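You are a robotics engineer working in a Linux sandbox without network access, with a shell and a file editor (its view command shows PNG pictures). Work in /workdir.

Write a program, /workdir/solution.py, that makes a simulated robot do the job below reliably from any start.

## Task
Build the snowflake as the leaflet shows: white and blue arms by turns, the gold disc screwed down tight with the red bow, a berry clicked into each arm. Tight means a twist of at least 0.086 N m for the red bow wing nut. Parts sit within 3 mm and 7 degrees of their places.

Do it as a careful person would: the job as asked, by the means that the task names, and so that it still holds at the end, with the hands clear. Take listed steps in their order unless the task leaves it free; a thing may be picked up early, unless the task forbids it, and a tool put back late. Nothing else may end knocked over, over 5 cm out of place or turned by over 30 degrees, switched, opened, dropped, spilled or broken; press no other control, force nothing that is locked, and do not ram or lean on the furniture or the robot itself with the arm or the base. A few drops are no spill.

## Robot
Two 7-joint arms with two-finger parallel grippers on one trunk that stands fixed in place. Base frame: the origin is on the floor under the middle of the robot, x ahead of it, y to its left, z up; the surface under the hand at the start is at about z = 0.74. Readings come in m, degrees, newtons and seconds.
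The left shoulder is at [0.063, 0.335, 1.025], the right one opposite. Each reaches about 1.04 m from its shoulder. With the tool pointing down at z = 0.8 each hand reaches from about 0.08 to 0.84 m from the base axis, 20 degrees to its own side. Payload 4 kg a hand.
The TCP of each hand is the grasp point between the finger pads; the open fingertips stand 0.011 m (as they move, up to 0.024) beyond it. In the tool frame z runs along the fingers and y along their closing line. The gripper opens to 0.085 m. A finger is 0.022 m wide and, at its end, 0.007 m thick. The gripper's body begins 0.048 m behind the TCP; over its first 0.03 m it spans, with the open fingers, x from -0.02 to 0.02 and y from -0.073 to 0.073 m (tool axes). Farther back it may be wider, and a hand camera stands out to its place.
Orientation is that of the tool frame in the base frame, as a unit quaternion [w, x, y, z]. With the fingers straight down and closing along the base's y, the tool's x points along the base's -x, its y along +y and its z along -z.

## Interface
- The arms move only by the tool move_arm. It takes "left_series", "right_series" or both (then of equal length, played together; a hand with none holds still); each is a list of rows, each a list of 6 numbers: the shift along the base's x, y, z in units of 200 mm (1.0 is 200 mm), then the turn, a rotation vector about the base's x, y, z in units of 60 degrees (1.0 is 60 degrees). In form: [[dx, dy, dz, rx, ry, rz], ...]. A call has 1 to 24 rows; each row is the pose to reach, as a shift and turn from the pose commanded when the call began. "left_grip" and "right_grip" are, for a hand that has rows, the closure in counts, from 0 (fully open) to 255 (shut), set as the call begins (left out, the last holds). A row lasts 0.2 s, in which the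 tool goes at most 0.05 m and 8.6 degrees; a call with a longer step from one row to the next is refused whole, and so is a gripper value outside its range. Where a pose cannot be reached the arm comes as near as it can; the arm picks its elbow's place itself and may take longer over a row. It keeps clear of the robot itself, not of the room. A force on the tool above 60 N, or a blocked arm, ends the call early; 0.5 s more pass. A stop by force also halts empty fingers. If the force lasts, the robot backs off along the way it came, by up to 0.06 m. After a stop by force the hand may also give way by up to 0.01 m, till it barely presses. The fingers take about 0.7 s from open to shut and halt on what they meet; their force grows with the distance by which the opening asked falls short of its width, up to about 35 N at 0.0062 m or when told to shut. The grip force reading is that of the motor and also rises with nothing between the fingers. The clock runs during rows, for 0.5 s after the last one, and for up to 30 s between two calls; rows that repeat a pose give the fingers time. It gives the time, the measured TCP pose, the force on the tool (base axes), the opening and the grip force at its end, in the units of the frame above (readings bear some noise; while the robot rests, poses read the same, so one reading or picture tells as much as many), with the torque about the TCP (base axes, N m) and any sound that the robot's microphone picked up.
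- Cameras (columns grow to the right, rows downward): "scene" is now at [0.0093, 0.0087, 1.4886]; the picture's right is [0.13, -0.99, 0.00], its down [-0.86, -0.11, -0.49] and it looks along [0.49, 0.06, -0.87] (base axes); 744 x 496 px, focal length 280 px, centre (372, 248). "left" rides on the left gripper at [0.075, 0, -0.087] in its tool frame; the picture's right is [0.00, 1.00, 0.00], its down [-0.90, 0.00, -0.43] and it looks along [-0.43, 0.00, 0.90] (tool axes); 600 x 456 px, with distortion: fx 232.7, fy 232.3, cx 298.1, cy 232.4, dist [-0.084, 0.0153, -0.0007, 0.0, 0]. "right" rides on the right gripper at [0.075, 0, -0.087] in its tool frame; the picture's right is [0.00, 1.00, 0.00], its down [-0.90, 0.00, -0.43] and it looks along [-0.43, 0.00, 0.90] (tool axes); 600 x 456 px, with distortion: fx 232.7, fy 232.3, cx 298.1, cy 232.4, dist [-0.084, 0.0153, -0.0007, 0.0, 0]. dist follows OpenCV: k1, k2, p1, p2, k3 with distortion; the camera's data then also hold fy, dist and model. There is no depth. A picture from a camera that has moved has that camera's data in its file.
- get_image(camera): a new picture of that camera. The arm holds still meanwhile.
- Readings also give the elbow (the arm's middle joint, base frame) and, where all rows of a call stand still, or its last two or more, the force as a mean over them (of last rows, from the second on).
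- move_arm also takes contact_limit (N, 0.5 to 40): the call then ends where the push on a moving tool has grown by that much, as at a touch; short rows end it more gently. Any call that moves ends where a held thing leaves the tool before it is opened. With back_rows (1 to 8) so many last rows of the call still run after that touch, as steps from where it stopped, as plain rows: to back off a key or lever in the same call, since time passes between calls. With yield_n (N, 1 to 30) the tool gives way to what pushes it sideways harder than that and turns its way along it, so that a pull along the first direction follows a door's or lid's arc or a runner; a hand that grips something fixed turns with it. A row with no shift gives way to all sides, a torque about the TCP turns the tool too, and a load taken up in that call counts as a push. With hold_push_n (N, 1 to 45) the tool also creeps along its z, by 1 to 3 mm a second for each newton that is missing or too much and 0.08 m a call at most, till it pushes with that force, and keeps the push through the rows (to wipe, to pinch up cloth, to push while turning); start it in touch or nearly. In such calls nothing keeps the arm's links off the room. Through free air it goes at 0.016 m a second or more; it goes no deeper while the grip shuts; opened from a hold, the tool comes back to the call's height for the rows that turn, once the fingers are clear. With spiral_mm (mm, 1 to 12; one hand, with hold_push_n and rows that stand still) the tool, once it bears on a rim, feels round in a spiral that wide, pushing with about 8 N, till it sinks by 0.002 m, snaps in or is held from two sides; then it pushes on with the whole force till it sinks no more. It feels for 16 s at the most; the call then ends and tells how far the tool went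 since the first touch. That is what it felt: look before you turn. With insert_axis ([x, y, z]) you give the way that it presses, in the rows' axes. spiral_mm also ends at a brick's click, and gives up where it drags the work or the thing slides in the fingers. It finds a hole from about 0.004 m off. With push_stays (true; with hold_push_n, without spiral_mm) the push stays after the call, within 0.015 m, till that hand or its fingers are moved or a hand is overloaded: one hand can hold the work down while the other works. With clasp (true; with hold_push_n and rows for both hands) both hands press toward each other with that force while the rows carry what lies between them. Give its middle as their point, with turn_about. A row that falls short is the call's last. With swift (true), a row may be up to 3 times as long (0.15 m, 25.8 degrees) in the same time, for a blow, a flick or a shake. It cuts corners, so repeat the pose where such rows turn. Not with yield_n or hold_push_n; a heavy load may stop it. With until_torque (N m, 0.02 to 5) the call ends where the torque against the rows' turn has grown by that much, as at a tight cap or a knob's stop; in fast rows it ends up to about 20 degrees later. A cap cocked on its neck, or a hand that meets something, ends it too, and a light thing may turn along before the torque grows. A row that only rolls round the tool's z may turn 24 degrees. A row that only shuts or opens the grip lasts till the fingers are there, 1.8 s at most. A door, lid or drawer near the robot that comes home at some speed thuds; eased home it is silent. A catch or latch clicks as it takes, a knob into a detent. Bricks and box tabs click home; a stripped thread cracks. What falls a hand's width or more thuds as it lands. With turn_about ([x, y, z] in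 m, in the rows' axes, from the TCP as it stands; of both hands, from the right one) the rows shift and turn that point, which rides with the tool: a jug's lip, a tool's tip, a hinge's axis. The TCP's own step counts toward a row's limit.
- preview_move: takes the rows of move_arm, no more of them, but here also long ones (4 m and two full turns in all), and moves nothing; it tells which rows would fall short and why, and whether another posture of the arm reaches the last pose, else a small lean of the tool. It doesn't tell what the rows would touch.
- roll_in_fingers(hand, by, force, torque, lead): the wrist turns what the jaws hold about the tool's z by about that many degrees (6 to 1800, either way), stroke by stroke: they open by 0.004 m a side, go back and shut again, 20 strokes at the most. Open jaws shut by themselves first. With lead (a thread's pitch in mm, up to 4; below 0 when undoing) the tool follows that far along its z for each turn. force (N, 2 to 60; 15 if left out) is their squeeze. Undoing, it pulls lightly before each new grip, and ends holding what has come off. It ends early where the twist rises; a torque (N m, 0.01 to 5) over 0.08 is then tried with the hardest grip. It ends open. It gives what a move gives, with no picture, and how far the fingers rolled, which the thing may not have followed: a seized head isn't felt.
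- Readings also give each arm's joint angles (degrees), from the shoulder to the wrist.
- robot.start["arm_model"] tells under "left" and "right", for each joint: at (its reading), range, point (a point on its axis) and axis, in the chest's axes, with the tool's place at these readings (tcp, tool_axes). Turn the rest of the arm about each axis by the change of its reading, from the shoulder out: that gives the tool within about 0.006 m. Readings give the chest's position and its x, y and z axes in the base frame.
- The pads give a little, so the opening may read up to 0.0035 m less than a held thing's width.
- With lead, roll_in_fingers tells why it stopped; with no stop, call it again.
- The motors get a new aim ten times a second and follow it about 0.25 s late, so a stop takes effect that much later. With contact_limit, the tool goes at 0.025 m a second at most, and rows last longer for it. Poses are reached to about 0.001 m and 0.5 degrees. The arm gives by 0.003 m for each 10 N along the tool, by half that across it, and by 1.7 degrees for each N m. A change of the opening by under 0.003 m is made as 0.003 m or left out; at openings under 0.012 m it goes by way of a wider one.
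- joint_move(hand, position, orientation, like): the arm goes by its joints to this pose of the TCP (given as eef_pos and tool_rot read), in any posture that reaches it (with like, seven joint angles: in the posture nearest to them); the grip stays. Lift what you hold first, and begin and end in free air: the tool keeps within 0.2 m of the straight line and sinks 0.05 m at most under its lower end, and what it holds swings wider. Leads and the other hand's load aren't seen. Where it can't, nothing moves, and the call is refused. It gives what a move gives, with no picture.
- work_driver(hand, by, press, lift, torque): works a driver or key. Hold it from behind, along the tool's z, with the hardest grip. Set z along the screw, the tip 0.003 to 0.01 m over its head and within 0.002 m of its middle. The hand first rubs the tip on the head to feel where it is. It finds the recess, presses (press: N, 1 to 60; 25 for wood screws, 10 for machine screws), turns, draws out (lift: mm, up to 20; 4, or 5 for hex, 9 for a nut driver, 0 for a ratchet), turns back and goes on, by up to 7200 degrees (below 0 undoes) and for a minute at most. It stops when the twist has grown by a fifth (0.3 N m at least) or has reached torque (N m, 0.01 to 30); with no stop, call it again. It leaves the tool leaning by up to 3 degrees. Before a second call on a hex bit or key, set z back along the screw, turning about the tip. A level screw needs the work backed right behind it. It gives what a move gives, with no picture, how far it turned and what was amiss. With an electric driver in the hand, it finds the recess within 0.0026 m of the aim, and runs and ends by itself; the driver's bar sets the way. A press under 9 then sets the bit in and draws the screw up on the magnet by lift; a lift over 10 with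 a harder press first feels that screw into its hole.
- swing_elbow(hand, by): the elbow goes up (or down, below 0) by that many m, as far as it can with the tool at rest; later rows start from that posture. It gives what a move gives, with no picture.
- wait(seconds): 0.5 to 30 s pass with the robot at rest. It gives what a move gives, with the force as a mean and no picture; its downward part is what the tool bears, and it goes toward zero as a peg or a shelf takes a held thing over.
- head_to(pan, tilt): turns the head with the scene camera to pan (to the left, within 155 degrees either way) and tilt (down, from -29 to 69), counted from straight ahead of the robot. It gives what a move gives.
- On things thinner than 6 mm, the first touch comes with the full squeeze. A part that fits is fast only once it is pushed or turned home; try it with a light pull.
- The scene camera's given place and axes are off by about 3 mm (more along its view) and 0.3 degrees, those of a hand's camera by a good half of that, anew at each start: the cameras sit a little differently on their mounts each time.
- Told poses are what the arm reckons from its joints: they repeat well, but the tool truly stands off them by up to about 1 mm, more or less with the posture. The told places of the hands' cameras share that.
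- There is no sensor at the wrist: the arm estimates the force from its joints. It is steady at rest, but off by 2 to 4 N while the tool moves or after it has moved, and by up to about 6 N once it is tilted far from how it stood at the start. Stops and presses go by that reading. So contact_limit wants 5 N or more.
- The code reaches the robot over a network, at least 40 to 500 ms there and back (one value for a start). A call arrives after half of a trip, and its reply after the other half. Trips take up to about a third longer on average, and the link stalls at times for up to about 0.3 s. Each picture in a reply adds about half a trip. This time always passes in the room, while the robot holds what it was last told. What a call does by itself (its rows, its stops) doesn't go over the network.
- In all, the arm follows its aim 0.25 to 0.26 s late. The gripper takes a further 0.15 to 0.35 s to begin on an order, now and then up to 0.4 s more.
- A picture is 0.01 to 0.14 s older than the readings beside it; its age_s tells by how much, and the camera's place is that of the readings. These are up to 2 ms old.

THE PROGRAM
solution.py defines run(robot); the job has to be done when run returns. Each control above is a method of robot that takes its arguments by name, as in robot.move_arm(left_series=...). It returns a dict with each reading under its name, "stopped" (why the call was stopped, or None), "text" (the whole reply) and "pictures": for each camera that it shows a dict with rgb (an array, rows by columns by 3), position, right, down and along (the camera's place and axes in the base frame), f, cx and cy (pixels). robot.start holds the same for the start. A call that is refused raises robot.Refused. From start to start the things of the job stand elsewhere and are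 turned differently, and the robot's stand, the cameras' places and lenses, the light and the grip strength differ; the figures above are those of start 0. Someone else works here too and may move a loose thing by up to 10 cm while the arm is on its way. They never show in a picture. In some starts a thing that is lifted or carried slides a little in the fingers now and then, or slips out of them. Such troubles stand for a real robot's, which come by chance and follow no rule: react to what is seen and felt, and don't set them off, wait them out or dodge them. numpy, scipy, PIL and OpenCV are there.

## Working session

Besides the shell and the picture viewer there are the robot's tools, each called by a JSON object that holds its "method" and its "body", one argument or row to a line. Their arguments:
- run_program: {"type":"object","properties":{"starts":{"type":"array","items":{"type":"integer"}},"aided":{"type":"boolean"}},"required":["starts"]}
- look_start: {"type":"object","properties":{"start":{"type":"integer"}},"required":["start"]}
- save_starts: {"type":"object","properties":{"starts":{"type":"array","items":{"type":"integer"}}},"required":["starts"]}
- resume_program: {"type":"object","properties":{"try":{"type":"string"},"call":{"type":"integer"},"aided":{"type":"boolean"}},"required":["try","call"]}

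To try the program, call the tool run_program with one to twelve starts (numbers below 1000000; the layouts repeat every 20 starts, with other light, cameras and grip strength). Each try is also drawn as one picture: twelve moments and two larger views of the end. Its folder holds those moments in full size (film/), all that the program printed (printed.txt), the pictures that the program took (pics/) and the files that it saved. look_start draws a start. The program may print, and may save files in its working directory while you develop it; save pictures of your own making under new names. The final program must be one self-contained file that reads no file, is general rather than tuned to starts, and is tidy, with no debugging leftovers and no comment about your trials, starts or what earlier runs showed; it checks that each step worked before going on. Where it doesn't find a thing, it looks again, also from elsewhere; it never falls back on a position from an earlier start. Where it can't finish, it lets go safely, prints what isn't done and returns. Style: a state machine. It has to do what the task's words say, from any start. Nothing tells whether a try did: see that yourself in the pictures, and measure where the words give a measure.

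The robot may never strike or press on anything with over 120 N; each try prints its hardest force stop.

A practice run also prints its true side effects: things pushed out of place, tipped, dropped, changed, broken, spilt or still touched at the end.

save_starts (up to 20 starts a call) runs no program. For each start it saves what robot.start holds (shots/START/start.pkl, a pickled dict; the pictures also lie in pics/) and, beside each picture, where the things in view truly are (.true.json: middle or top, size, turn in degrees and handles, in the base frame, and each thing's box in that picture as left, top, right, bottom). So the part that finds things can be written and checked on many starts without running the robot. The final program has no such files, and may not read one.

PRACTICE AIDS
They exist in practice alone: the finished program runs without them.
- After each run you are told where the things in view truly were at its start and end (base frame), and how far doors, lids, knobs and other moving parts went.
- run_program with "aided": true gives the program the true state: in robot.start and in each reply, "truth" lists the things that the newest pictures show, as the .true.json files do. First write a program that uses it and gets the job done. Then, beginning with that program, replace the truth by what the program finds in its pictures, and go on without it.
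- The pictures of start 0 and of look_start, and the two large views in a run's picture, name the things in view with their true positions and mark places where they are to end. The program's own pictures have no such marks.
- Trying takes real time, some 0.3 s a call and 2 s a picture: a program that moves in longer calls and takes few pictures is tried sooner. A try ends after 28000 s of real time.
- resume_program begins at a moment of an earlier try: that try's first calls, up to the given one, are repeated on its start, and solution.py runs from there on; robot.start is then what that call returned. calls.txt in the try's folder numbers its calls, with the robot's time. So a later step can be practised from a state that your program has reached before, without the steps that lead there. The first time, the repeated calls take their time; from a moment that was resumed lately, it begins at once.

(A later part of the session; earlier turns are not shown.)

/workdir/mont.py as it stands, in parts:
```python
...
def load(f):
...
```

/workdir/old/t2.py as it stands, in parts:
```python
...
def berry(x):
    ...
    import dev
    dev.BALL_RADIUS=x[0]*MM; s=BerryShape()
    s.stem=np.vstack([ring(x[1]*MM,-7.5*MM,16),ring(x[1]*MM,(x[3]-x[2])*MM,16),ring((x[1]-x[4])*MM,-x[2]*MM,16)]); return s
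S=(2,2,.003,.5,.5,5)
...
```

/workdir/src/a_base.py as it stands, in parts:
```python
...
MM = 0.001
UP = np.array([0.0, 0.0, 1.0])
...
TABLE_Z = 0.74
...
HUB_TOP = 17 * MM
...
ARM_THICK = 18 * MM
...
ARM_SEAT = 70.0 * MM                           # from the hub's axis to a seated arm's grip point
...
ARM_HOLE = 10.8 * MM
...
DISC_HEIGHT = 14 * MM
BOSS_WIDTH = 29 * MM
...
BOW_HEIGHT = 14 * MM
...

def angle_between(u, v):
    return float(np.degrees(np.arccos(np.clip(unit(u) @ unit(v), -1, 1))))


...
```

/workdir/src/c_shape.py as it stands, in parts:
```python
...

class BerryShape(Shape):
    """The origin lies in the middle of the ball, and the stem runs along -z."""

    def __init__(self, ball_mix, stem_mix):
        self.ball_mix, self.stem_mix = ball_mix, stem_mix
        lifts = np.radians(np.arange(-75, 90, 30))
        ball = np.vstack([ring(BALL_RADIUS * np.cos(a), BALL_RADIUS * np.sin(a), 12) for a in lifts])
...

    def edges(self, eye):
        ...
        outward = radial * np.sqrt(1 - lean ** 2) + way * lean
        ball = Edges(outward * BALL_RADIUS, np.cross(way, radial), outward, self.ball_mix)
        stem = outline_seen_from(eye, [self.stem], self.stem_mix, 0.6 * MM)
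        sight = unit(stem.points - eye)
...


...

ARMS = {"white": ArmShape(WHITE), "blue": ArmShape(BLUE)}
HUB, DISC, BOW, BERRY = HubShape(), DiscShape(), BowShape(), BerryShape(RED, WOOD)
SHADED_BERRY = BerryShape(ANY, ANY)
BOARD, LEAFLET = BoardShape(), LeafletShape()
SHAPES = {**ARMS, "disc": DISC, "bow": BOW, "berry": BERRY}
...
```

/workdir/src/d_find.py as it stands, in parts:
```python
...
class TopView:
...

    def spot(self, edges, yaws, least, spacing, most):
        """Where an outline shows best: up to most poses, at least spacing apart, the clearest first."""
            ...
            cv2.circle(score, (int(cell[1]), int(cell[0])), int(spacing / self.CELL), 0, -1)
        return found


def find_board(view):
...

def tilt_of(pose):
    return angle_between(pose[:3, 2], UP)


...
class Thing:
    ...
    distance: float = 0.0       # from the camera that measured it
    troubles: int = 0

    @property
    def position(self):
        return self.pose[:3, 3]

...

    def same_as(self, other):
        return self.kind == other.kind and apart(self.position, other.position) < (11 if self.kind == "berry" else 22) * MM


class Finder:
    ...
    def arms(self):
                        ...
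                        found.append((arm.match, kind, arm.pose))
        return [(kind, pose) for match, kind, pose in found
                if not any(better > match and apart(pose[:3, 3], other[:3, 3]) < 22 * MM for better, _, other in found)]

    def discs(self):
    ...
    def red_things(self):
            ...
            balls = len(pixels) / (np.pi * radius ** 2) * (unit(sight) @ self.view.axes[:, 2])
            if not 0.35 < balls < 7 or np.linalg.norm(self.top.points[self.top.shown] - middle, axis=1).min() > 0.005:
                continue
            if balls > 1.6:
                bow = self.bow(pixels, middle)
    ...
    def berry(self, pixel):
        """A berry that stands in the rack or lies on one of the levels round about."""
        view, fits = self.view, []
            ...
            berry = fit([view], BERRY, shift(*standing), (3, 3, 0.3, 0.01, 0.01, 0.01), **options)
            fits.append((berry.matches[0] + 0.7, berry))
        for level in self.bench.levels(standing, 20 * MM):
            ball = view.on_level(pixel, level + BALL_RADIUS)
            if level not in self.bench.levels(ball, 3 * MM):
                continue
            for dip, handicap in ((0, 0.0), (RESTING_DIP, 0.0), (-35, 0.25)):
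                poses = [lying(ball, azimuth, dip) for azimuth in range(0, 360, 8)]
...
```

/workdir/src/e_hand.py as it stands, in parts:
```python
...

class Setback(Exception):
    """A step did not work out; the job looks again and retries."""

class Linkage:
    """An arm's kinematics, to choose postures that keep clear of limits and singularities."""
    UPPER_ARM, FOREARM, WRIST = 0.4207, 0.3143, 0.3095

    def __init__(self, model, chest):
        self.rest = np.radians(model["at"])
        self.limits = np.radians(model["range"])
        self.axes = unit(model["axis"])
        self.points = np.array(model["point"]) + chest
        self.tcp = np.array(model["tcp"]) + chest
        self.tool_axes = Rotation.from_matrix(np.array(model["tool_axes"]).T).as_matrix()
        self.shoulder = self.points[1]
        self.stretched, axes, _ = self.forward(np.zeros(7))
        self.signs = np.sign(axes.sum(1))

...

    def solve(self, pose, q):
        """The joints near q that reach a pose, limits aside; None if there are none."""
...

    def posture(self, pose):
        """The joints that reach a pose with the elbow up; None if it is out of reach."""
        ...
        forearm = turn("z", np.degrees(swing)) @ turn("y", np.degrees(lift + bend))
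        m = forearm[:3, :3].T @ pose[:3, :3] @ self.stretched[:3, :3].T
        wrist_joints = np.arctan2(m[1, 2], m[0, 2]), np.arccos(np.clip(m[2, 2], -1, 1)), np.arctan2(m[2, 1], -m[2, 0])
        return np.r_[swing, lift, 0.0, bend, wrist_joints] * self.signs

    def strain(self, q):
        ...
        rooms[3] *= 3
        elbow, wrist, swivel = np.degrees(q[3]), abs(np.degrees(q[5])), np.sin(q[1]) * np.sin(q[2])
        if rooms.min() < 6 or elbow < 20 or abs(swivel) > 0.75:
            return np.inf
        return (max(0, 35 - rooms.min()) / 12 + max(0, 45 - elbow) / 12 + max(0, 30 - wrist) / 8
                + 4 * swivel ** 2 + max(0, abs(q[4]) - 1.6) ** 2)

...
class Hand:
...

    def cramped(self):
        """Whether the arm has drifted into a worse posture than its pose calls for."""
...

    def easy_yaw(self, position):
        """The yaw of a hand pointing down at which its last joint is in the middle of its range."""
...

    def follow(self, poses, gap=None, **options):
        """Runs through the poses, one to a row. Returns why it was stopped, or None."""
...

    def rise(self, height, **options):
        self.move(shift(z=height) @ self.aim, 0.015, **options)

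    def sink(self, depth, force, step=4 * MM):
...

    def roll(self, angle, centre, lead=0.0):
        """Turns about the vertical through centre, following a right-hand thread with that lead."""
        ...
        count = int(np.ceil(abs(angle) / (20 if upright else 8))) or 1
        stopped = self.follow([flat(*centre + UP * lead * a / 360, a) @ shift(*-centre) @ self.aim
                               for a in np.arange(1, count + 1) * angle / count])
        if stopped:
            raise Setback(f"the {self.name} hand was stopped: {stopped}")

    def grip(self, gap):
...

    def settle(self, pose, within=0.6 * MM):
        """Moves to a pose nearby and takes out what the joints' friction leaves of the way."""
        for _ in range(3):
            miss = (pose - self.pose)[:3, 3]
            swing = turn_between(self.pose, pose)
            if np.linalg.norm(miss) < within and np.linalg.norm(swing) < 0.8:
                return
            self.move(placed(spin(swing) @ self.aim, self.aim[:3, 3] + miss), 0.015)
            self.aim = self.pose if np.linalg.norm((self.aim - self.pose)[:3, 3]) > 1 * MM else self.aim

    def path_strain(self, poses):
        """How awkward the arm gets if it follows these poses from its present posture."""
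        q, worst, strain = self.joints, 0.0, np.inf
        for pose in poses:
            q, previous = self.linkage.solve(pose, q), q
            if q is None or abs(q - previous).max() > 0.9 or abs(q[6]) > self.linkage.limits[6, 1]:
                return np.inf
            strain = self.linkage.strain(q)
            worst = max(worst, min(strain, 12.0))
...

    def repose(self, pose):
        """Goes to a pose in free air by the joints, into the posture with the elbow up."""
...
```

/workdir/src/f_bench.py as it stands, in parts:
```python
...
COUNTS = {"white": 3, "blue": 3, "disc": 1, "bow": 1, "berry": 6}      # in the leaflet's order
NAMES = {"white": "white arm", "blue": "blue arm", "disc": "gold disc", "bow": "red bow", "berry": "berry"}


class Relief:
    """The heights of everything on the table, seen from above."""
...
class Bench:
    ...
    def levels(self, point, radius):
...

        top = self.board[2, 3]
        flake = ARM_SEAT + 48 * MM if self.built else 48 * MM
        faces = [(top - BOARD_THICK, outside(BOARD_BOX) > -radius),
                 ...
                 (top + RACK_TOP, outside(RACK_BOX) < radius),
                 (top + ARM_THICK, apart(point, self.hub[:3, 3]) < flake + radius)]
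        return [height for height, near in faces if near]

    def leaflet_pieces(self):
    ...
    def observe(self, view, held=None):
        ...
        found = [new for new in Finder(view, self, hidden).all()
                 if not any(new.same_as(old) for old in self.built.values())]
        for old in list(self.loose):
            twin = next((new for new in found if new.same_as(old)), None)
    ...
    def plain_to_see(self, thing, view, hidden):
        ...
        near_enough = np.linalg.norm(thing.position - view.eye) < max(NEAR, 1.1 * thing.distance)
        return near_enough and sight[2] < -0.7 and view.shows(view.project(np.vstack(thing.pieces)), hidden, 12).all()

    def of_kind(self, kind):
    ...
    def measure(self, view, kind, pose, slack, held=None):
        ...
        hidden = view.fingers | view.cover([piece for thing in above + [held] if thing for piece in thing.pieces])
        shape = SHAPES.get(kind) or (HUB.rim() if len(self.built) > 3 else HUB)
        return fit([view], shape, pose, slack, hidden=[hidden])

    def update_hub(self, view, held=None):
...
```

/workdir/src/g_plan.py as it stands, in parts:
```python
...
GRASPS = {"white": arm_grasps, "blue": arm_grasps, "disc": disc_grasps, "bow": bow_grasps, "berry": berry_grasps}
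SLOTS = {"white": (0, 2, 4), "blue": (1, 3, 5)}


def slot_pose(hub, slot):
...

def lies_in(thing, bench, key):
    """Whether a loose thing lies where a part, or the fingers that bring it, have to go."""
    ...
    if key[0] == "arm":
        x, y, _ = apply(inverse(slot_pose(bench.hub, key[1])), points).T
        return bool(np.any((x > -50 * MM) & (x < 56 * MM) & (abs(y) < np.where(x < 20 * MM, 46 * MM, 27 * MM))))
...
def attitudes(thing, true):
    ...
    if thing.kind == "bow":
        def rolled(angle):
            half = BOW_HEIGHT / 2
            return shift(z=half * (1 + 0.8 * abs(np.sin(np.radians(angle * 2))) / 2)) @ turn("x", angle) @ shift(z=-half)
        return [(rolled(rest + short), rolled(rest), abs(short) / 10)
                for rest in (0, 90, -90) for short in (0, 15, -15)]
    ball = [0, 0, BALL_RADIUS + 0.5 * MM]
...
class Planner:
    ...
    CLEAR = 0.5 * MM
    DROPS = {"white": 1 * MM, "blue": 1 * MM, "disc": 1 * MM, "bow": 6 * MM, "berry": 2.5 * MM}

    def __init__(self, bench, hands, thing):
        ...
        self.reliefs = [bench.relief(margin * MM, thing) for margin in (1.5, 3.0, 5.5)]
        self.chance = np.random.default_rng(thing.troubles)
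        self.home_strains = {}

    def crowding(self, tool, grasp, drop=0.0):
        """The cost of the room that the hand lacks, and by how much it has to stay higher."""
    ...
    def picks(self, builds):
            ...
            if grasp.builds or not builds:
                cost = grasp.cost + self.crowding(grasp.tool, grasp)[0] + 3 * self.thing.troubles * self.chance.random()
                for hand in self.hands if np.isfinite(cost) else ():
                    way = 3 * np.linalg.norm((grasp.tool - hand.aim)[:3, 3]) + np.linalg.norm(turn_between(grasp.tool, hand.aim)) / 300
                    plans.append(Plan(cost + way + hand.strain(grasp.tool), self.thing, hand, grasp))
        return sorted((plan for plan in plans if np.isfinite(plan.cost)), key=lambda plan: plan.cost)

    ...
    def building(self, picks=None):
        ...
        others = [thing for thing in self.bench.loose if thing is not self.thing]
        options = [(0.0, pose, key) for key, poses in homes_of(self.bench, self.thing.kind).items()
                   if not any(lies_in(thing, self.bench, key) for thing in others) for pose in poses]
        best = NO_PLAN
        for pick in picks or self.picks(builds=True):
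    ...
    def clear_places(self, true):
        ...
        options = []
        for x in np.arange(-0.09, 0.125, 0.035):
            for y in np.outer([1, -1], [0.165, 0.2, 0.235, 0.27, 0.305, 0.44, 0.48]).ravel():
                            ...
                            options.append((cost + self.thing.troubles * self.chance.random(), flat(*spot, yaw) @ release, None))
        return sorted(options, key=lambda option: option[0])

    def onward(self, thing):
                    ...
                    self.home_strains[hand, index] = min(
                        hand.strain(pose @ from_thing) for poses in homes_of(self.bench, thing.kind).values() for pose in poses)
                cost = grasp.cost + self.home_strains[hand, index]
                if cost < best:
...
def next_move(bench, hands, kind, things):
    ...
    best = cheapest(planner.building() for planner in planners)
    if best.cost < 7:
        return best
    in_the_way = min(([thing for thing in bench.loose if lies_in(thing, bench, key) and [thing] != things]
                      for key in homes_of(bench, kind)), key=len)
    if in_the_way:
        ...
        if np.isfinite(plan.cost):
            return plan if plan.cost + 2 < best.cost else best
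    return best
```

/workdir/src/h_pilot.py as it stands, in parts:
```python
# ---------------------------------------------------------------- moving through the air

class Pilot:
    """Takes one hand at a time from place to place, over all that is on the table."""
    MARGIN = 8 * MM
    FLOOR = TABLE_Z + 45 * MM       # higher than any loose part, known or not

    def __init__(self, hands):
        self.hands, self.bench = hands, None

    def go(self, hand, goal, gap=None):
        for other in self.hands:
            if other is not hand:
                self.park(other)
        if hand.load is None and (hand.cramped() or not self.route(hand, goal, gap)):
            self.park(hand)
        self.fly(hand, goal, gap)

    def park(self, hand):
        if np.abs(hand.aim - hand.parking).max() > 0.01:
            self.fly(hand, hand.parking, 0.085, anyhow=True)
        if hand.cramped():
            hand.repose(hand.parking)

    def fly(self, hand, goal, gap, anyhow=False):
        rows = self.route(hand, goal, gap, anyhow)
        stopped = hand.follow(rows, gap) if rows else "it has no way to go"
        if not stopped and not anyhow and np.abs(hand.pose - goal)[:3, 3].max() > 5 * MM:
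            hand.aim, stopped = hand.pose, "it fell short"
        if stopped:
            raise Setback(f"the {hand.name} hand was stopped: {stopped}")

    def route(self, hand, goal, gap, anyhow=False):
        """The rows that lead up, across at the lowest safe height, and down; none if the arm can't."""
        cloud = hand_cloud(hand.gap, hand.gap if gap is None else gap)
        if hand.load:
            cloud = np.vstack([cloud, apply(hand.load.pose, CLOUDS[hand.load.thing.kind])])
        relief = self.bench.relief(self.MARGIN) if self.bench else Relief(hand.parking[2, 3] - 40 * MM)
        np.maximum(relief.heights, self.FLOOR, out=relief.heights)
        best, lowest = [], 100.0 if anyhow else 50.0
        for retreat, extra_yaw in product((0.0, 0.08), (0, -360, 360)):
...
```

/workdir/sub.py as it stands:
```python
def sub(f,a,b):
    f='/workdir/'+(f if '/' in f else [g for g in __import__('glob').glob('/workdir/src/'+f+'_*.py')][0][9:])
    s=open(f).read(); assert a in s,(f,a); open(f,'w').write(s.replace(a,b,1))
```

```bash
cd /workdir && cp -r src old/src_022b && cat > /tmp/ed1.py <<'E'
import sys; sys.path.insert(0,'/workdir')
from sub import sub
import re
# ---- shapes
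sub('c','''class BerryShape(Shape):
    """The origin lies in the middle of the ball, and the stem runs along -z."""

    def __init__(self, ball_mix, stem_mix):
        self.ball_mix, self.stem_mix = ball_mix, stem_mix
''','''class BerryShape(Shape):
    """The origin lies in the middle of the ball, and the stem runs along -z."""

    def __init__(self):
''')
sub('c','outward, self.ball_mix)','outward, RED)')
sub('c','[self.stem], self.stem_mix,','[self.stem], WOOD,')
sub('c','''ARMS = {"white"''','''class AnyColour(Shape):
    """A shape whose colour is not to be relied on, as in the hand's shadow or in a glare."""

    def __init__(self, shape):
        self.shape = shape

    def edges(self, eye):
        return [replace(edges, mix=ANY) for edges in self.shape.edges(eye)]


ARMS = {"white"''')
sub('c','''BerryShape(RED, WOOD)
SHADED_BERRY = BerryShape(ANY, ANY)
''','''BerryShape()
''')
# ---- hand
s=open('/workdir/src/e_hand.py').read()
a=s.index('    def solve(self, pose, q):'); b=s.index('    def posture(self, pose):')
s=s[:a]+s[b:]
a=s.index('class Linkage:'); b=s.index('    def posture(self, pose):')
s=s[:a]+'''class Linkage:
    """An arm's kinematics, to choose postures that keep clear of limits and singularities."""
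    UPPER_ARM, FOREARM, WRIST = 0.4207, 0.3143, 0.3095

    def __init__(self, model, chest):
        self.limits = np.radians(model["range"])
        self.shoulder = np.array(model["point"][1]) + chest
        rotation, self.signs = np.eye(3), []
        for axis, angle in zip(unit(model["axis"]), model["at"]):
            self.signs.append(np.sign(np.sum(rotation @ axis)))
            rotation = rotation @ spin(-angle * axis)[:3, :3]
        self.stretched = rotation @ np.array(model["tool_axes"]).T      # the tool's axes with all joints at 0

'''+s[b:]
s=s.replace('self.stretched[:3, :3].T','self.stretched.T')
s=s.replace('''        wrist_joints = np.arctan2(m[1, 2], m[0, 2]), np.arccos(np.clip(m[2, 2], -1, 1)), np.arctan2(m[2, 1], -m[2, 0])
        return np.r_[swing, lift, 0.0, bend, wrist_joints] * self.signs
''','''        twist, nod = np.arctan2(m[1, 2], m[0, 2]), np.arccos(np.clip(m[2, 2], -1, 1))
        return np.array([swing, lift, 0.0, bend, twist, nod, np.arctan2(m[2, 1], -m[2, 0])]) * self.signs
''')
s=s.replace('''        elbow, wrist, swivel = np.degrees(q[3]), abs(np.degrees(q[5])), np.sin(q[1]) * np.sin(q[2])
        if rooms.min() < 6 or elbow < 20 or abs(swivel) > 0.75:
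''','''        elbow, wrist = np.degrees(q[3]), abs(np.degrees(q[5]))
        if rooms.min() < 6 or elbow < 20:
''')
s=s.replace("+ 4 * swivel ** 2 + max(0, abs(q[4])","+ max(0, abs(q[4])")
a=s.index('    def cramped(self):'); b=s.index('    def easy_yaw(')
s=s[:a]+'''    def path_strain(self, poses):
        """How awkward the arm gets on its way through these poses; its last joint must not wind up."""
        postures = [self.linkage.posture(pose) for pose in poses]
        rolls = np.unwrap([self.joints[6]] + [q[6] for q in postures if q is not None])
        wound_up = abs(rolls[-1]) > np.pi
        return np.inf if wound_up else 0.3 * min(max(map(self.linkage.strain, postures)), 12.0)

'''+s[b:]
a=s.index('    def follow(self'); b=s.index('    def rise(self')
s=s[:a]+'''    def series(self, poses):
        rows, swing = [], np.zeros(3)
        for pose in poses:
            short = turn_between(self.aim, pose)
            swing = min(short, short - 360 * unit(short), key=lambda way: np.linalg.norm(way - swing))
            rows.append([*(pose - self.aim)[:3, 3] / 0.2, *swing / 60])
        return {f"{self.name}_series": rows}

    def can_follow(self, poses):
        few = [poses[i] for i in np.unique(np.linspace(0, len(poses) - 1, 24).round().astype(int))]
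        return f"{self.name} hand would fall short" not in self.robot.preview_move(**self.series(few))

    def follow(self, poses, gap=None, **options):
        """Runs through the poses, one to a row. Returns why it was stopped, or None."""
        grip = {} if gap is None else {f"{self.name}_grip": int(np.clip(round(256 - gap / 0.0851 * 255), 0, 255))}
        while poses:
            count = 1
            while count < min(24, len(poses)) and np.linalg.norm(turn_between(self.aim, poses[count])) < 165:
                count += 1
            batch, poses = poses[:count], poses[count:]
            stopped = self.call("move_arm", **self.series(batch), **grip, **options)["stopped"]
            if not stopped and not close_to(self.pose, batch[-1], 15 * MM, 5):
                stopped = "it fell short"
            self.aim, grip = self.pose if stopped else batch[-1], {}
            if stopped:
                return stopped
        return None

    def travel(self, poses, gap=None):
        """Runs through poses in free air."""
        stopped = self.follow(poses, gap)
        if stopped:
            raise Setback(f"the {self.name} hand was stopped: {stopped}")

    def move(self, pose, step=0.015, gap=None):
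        self.travel(line(self.aim, pose, step), gap)

'''+s[b:]
s=s.replace('''    def rise(self, height, **options):
        self.move(shift(z=height) @ self.aim, 0.015, **options)
''','''    def rise(self, height, gap=None):
        self.move(shift(z=height) @ self.aim, gap=gap)
''')
s=s.replace('''    def roll(self''','''    def push(self, depth, force, step=1.5 * MM):
        """Pushes down step by step, till something snaps in or to that depth or force; then eases off."""
        start, rest = self.pose[2, 3], self.reading("force")[2]
        self.heard = ""
        for _ in range(int((depth + force * GIVE) / step)):
            self.move(shift(z=-step) @ self.aim)
            if "snap" in self.heard or start - self.pose[2, 3] > depth or self.reading("force")[2] - rest > force:
                break
        self.move(shift(z=self.pose[2, 3] - self.aim[2, 3]) @ self.aim)

    def roll(self''')
s=s.replace('''        stopped = self.follow([flat(*centre + UP * lead * a / 360, a) @ shift(*-centre) @ self.aim
                               for a in np.arange(1, count + 1) * angle / count])
        if stopped:
            raise Setback(f"the {self.name} hand was stopped: {stopped}")
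''','''        self.travel([flat(*centre + UP * lead * a / 360, a) @ shift(*-centre) @ self.aim
                     for a in np.arange(1, count + 1) * angle / count])
''')
a=s.index('    def settle(self'); b=s.index('    def repose(')
s=s[:a]+'''    def settle(self, pose, within=0.6 * MM):
        """Moves to a pose nearby and takes out what the joints' friction leaves of the way."""
        for _ in range(3):
            if close_to(self.pose, pose, within, 0.8):
                return
            swing = spin(turn_between(self.pose, pose))
            self.move(placed(swing @ self.aim, (self.aim + pose - self.pose)[:3, 3]))

    def raise_elbow(self):
        """Turns of the hand let the elbow sag to a side; this brings it up again."""
        if abs(np.sin(self.joints[1]) * np.sin(self.joints[2])) > 0.7:
            self.call("swing_elbow", hand=self.name, by=0.3)

'''+s[b:]
s=s.replace('''class Setback(Exception):''','''GIVE = 0.3 * MM         # by how much an arm gives way for each newton


class Setback(Exception):''')
open('/workdir/src/e_hand.py','w').write(s)
sub('a','''def angle_between(u, v):''','''def close_to(a, b, distance, angle):
    return np.linalg.norm((a - b)[:3, 3]) < distance and np.linalg.norm(turn_between(a, b)) < angle


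def angle_between(u, v):''')
E
python3 /tmp/ed1.py && grep -n "self.aim = self.pose if np" -B8 -A3 old/src_022b/e_hand.py | head -30; grep -n "settle" src/*.py
```

```text
197-    def settle(self, pose, within=0.6 * MM):
198-        """Moves to a pose nearby and takes out what the joints' friction leaves of the way."""
199-        for _ in range(3):
200-            miss = (pose - self.pose)[:3, 3]
201-            swing = turn_between(self.pose, pose)
202-            if np.linalg.norm(miss) < within and np.linalg.norm(swing) < 0.8:
203-                return
204-            self.move(placed(spin(swing) @ self.aim, self.aim[:3, 3] + miss), 0.015)
205:            self.aim = self.pose if np.linalg.norm((self.aim - self.pose)[:3, 3]) > 1 * MM else self.aim
206-
207-    def path_strain(self, poses):
208-        """How awkward the arm gets if it follows these poses from its present posture."""
src/e_hand.py:196:    def settle(self, pose, within=0.6 * MM):
src/i_skills.py:68:        hand.settle(shift(z=28 * MM) @ grasp.tool, 1 * MM)
src/i_skills.py:75:        hand.settle(shift(z=max(0.0, hand.pose[2, 3] - tool[2, 3])) @ tool, 1 * MM)
src/i_skills.py:156:        hand.settle(over)
src/i_skills.py:215:            hand.settle(placed(pointing_down(yaw), centre))
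```

```bash
cd /workdir && cat > /tmp/ed2.py <<'E'
import sys; sys.path.insert(0,'/workdir')
from sub import sub
sub('e','''            self.move(placed(swing @ self.aim, (self.aim + pose - self.pose)[:3, 3]))
''','''            self.move(placed(swing @ self.aim, (self.aim + pose - self.pose)[:3, 3]))
            if not close_to(self.aim, self.pose, 1 * MM, 1.0):
                self.aim = self.pose
''')
sub('e','''    def raise_elbow(self):
        """Turns of the hand let the elbow sag to a side; this brings it up again."""
        if abs(np.sin(self.joints[1]) * np.sin(self.joints[2])) > 0.7:
''','''    def raise_elbow(self, sag):
        """Turns of the hand let the elbow sag to a side; this brings it up if it is out by more than sag."""
        if abs(np.sin(self.joints[1]) * np.sin(self.joints[2])) > np.sin(np.radians(sag)):
''')
open('/workdir/src/h_pilot.py','w').write('''# ---------------------------------------------------------------- moving through the air

class Pilot:
    """Takes one hand at a time from place to place, over all that is on the table."""
    MARGIN = 8 * MM
    FLOOR = TABLE_Z + 45 * MM       # higher than any loose part, known or not

    def __init__(self, hands):
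        self.hands, self.bench = hands, None

    def go(self, hand, goal, gap=None):
        for other in self.hands:
            if other is not hand:
                self.park(other)
        if not self.fly(hand, goal, gap):
            self.park(hand)
            hand.repose(hand.parking)
            if not self.fly(hand, goal, gap):
                raise Setback(f"the {hand.name} hand has no way to go")

    def park(self, hand):
        if close_to(hand.aim, hand.parking, 0.01, 2) or self.fly(hand, hand.parking, None if hand.load else 0.085):
            return
        hand.follow(line(hand.aim, placed(hand.aim, [min(hand.aim[0, 3], 0.4), hand.aim[1, 3], 0.98])))
        hand.repose(hand.parking)

    def fly(self, hand, goal, gap):
        """Takes the best route that the arm can follow. Returns whether there was one."""
        routes = self.routes(hand, goal, gap)
        for sag in (45, 10):
            hand.raise_elbow(sag)
            for rows in routes:
                if hand.can_follow(rows):
                    hand.travel(rows, gap)
                    return True
        return False

    def routes(self, hand, goal, gap):
        """Rows that lead up, across at the lowest safe height, and down; the best routes first."""
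        cloud = hand_cloud(hand.gap, hand.gap if gap is None else gap)
        if hand.load:
            cloud = np.vstack([cloud, apply(hand.load.pose, CLOUDS[hand.load.thing.kind])])
        relief = self.bench.relief(self.MARGIN) if self.bench else Relief(hand.parking[2, 3] - 40 * MM)
        np.maximum(relief.heights, self.FLOOR, out=relief.heights)
        routes = []
        for retreat, extra_yaw in product((0.0, 0.08), (0, -360, 360)):
            def across(start, end, step):
                near, far = shift(-retreat) @ start, shift(-retreat) @ end
                return line(start, near, step) + line(near, far, step, extra_yaw) + line(far, end, step)

            strain = hand.path_strain(across(hand.aim, goal, 0.08))
            if np.isfinite(strain):
                level = self.MARGIN + max(pose[2, 3] - relief.room(apply(pose, cloud))
                                          for pose in across(hand.aim, goal, 0.02))
                start, end = (shift(z=max(0.0, level - pose[2, 3])) @ pose for pose in (hand.aim, goal))
                rows = line(hand.aim, start, 0.03) + across(start, end, 0.04) + line(end, goal, 0.025)
                routes.append((strain + 0.02 * len(rows) + 10 * level + 5 * retreat, rows))
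        return [rows for _, rows in sorted(routes, key=lambda route: route[0])]


''')
# ---- finder
sub('d','''    troubles: int = 0

''','''    troubles: int = 0
    layings: int = 0
    fast: bool = False          # of a built-in bow or berry: it is screwed tight or clicked home

''')
sub('d','''        return self.kind == other.kind and apart(self.position, other.position) < (11 if self.kind == "berry" else 22) * MM
''','''        near = 11 * MM if self.kind == "berry" else 22 * MM
        return self.kind == other.kind and apart(self.position, other.position) < near
''')
sub('d','''        return [(kind, pose) for match, kind, pose in found
                if not any(better > match and apart(pose[:3, 3], other[:3, 3]) < 22 * MM for better, _, other in found)]
''','''        return [(kind, pose) for match, kind, pose in found if not any(
            better > match and apart(pose[:3, 3], other[:3, 3]) < 22 * MM for better, _, other in found)]
''')
sub('d','''            if not 0.35 < balls < 7 or np.linalg.norm(self.top.points[self.top.shown] - middle, axis=1).min() > 0.005:
                continue
''','''            if not 0.35 < balls < 7 or not self.top.covers(middle):
                continue
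''')
sub('d','''    def spot(self''','''    def covers(self, point):
        return bool(np.any(np.linalg.norm(self.points[self.shown] - point, axis=1) < 5 * MM))

    def spot(self''')
sub('d','''        """A berry that stands in the rack or lies on one of the levels round about."""''','''        """A berry that stands in the rack or in an arm, or lies on one of the levels round about."""''')
sub('d','''            fits.append((berry.matches[0] + 0.7, berry))
''','''            fits.append((berry.matches[0] + 0.7, berry))
        for seat in self.bench.berry_seats().values():
            if apart(view.on_level(pixel, seat[2] + 2 * MM), seat) < 7 * MM:
                berry = standing_berry(view, seat, self.hidden)
                fits.append((berry.match + 0.7, berry))
''')
sub('d','''def tilt_of(pose):''','''def standing_berry(view, seat, hidden):
    """Fits a berry that stands in a hole, at its seat or above it. Only its ball counts for the match."""
    fits = [fit([view], BERRY, shift(*seat + UP * z * MM), (0.5, 0.5, 3, 0.01, 0.01, 0.01), (3, 2, 1.5), [hidden])
            for z in (0, 3, 6)]
    return max((replace(berry, match=berry.matches[0]) for berry in fits), key=lambda berry: berry.match)


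def tilt_of(pose):''')
# ---- bench
sub('f','''                 (top + ARM_THICK, apart(point, self.hub[:3, 3]) < flake + radius)]
        return [height for height, near in faces if near]
''','''                 (top + ARM_THICK, from_hub < flake + radius),
                 (top + ARM_THICK + DISC_HEIGHT, ("disc", 0) in self.built and from_hub < BOSS_WIDTH / 2 + radius)]
        return [height for height, near in faces if near]

    def slot(self, number):
        return self.hub @ turn("z", 60 * number) @ shift(ARM_SEAT, 0, ARM_THICK - HUB_TOP)

    def berry_seats(self):
        return {("berry", number): apply(thing.pose, [ARM_HOLE, 0, BERRY_SEAT])
                for (part, number), thing in self.built.items() if part == "arm"}

    def homes(self, kind):
        """The free places of a kind of part in the snowflake, as poses by their keys."""
        if kind in SLOTS:
            homes = {("arm", number): self.slot(number) for number in SLOTS[kind]}
        elif kind == "berry":
            homes = {("berry", number): shift(*apply(self.slot(number), [ARM_HOLE, 0, BERRY_SEAT]))
                     for number in range(6)}
            homes.update({key: shift(*seat) for key, seat in self.berry_seats().items()})
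        else:
            homes = {(kind, 0): self.hub @ shift(z=ARM_THICK - HUB_TOP + DISC_HEIGHT * (kind == "bow"))}
        return {key: pose for key, pose in homes.items() if key not in self.built}

    def adopt(self, thing):
        """Counts a thing as built in if it stands in a free place whose turn has come. Returns whether it does."""
        for key, home in self.homes(thing.kind).items():
            off = inverse(home) @ thing.pose
            standing = apart(off[:3, 3], [0, 0]) < 3.5 * MM and tilt_of(off) < (3 if thing.kind in SLOTS else 12)
            low = -4 * MM < off[2, 3] < (9 * MM if thing.kind in FASTENED else 2 * MM)
            due = not any(self.wanted(kind) for kind in takewhile(lambda kind: kind != thing.kind, COUNTS))
            if standing and low and due and (thing.kind not in SLOTS or abs(heading(off[:3, 0])) < 6):
                self.built[key] = Thing(thing.kind, levelled(thing.pose, thing.kind, home))
                return True
        return False
''')
sub('f','''        top = self.board[2, 3]
''','''        top, from_hub = self.board[2, 3], apart(point, self.hub[:3, 3])
''')
sub('f','''NAMES = {''','''SLOTS = {"white": (0, 2, 4), "blue": (1, 3, 5)}
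FASTENED = ("bow", "berry")
NAMES = {''')
sub('f','''class Relief:''','''def levelled(pose, kind, home):
    """A built-in part's pose without what is only the error of a fit: it lies flat, and mostly at its home's height."""
    return flat(*pose[:2, 3], (pose if kind in FASTENED else home)[2, 3], heading(pose[:3, 0]))


class Relief:''')
sub('f','''                 if not any(new.same_as(old) for old in self.built.values())]
''','''                 if not any(new.same_as(old) for old in self.built.values()) and not self.adopt(new)]
''')
sub('f','''        return found

    def plain''','''        return [thing for thing in found if thing in self.loose]

    def plain''')
sub('f','''        return near_enough and sight[2] < -0.7 and view.shows(view.project(np.vstack(thing.pieces)), hidden, 12).all()
''','''        in_sight = view.shows(view.project(np.vstack(thing.pieces)), hidden, 12).all()
        return near_enough and sight[2] < -0.7 and in_sight
''')
sub('f','''        shape = SHAPES.get(kind) or (HUB.rim() if len(self.built) > 3 else HUB)
        return fit([view], shape, pose, slack, hidden=[hidden])
''','''        shape = SHAPES.get(kind) or (HUB.rim() if len(self.built) > 3 else HUB)
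        return fit([view], AnyColour(shape) if kind == "disc" else shape, pose, slack, hidden=[hidden])
''')
# ---- planner
s=open('/workdir/src/g_plan.py').read()
a=s.index('SLOTS = {'); b=s.index('def lies_in(')
s=s[:a]+'''

def places_of(bench, kind):
    """The poses in which a kind of part may be built in, each with its key. Only an arm's turn matters."""
    yaws = [0] if kind in SLOTS else range(0, 360, 20)
    return [(home @ turn("z", yaw), key) for key, home in bench.homes(kind).items() for yaw in yaws]


'''+s[b:]
s=s.replace("inverse(slot_pose(bench.hub, key[1]))","inverse(bench.slot(key[1]))").replace("slot_pose(bench.hub, key[1])","bench.slot(key[1])")
s=s.replace('''        options = [(0.0, pose, key) for key, poses in homes_of(self.bench, self.thing.kind).items()
                   if not any(lies_in(thing, self.bench, key) for thing in others) for pose in poses]
''','''        taken = {key for key in self.bench.homes(self.thing.kind) for thing in others if lies_in(thing, self.bench, key)}
        options = [(0.0, pose, key) for pose, key in places_of(self.bench, self.thing.kind) if key not in taken]
''')
s=s.replace('''                        hand.strain(pose @ from_thing) for poses in homes_of(self.bench, thing.kind).values() for pose in poses)
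''','''                        hand.strain(pose @ from_thing) for pose, _ in places_of(self.bench, thing.kind))
''')
s=s.replace('"berry": 2.5 * MM}','"berry": 4.5 * MM}')
s=s.replace('''        self.chance = np.random.default_rng(thing.troubles)
''','''        self.unrest = thing.troubles + max(0, thing.layings - 2)
        self.chance = np.random.default_rng(self.unrest)
''')
s=s.replace('''    def crowding(self''','''    def whim(self):
        """A cost by chance, so that what has not worked is tried in another way."""
        return self.unrest * self.chance.random()

    def crowding(self''')
s=s.replace('''                cost = grasp.cost + self.crowding(grasp.tool, grasp)[0] + 3 * self.thing.troubles * self.chance.random()
                for hand in self.hands if np.isfinite(cost) else ():
                    way = 3 * np.linalg.norm((grasp.tool - hand.aim)[:3, 3]) + np.linalg.norm(turn_between(grasp.tool, hand.aim)) / 300
                    plans.append(Plan(cost + way + hand.strain(grasp.tool), self.thing, hand, grasp))
''','''                cost = grasp.cost + self.crowding(grasp.tool, grasp)[0] + 2 * self.whim()
                for hand in self.hands if np.isfinite(cost) else ():
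                    way = 3 * np.linalg.norm((grasp.tool - hand.aim)[:3, 3])
                    swing = np.linalg.norm(turn_between(grasp.tool, hand.aim)) / 300
                    plans.append(Plan(cost + way + swing + hand.strain(grasp.tool), self.thing, hand, grasp))
''')
a=s.index('        for x in np.arange(-0.09, 0.125'); b=s.index('        return sorted(options')
s=s[:a]+'''        for x, y, side in product(np.arange(-0.09, 0.125, 0.035), (0.165, 0.2, 0.235, 0.27, 0.305, 0.44, 0.48), (1, -1)):
            spot = apply(bench.board, [x, y * side, 0])
            spot[2] = bench.levels(spot, 0.0)[0]
            for yaw, (release, rest, cost) in product(range(0, 360, 30), attitudes(self.thing, true)):
                there = Thing(kind, flat(*spot, yaw) @ rest)
                points = apply(there.pose, CLOUDS[kind])
                from_hub = np.hypot(*(points - bench.hub[:3, 3]).T[:2]).min()
                if np.all(abs(wide.at(points) - spot[2]) < MM) and from_hub > 0.135:
                    cost += 3 * apart(spot, self.thing.position) + (y > 0.4) + self.onward(there) + self.whim()
                    options.append((cost, flat(*spot, yaw) @ release, None))
'''+s[b:]
s=s.replace('''    if best.cost < 7:
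        return best
''','''    patience = 3 * best.thing.layings if best.thing else 0
    if best.cost < 7 + patience:
        return best
''').replace("for key in homes_of(bench, kind)), key=len)","for key in bench.homes(kind)), key=len)").replace("plan.cost + 2 < best.cost else best","plan.cost + 2 + patience < best.cost else best")
s=s.replace('''        def rolled(angle):
            half = BOW_HEIGHT / 2
            return shift(z=half * (1 + 0.8 * abs(np.sin(np.radians(angle * 2))) / 2)) @ turn("x", angle) @ shift(z=-half)
''','''        def rolled(angle):
            height = BOW_HEIGHT / 2 * (1 + 0.4 * abs(np.sin(np.radians(angle * 2))))
            return shift(z=height) @ turn("x", angle) @ shift(z=-BOW_HEIGHT / 2)

''')
open('/workdir/src/g_plan.py','w').write(s)
E
python3 /tmp/ed2.py && sed -n 70,95p src/g_plan.py
```

```text
    for yaw, way in ((azimuth + 180, 1), (azimuth, -1)):
        for offset in (3, 0, -4, -7):
            for lean in (0, -15, 15):
                tool = holding(ball, pointing_down(yaw, lean), [way * offset, 0, 20])
                yield Grasp(tool, cost=(1 - way) / 4 + (3 - offset) / 8 + abs(lean) / 10, **by_ball)
    for yaw in range(0, 360, 15):
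        orientation = pointing_down(yaw)
        across = np.vstack([apply(pose, piece) - ball for piece in BERRY.pieces]) @ orientation[:3, 1] / MM
        for offset, lean in ((0, 0), (-4, 0), (4, 0), (-7, 0), (7, 0), (3, -20), (-3, 20)):
            tool = holding(ball, orientation @ turn("y", lean), [offset, -(across.max() + across.min()) / 2, 19])
            cost = 3 + abs(offset) / 5 + abs(lean) / 20
            yield Grasp(tool, (np.ptp(across) + 8) * MM, (12 * MM,), (13.5 * MM, 29 * MM), cost, true=False)


GRASPS = {"white": arm_grasps, "blue": arm_grasps, "disc": disc_grasps, "bow": bow_grasps, "berry": berry_grasps}


def places_of(bench, kind):
    """The poses in which a kind of part may be built in, each with its key. Only an arm's turn matters."""
    yaws = [0] if kind in SLOTS else range(0, 360, 20)
    return [(home @ turn("z", yaw), key) for key, home in bench.homes(kind).items() for yaw in yaws]


def lies_in(thing, bench, key):
    """Whether a loose thing lies where a part, or the fingers that bring it, have to go."""
    points = np.vstack(thing.pieces)
```

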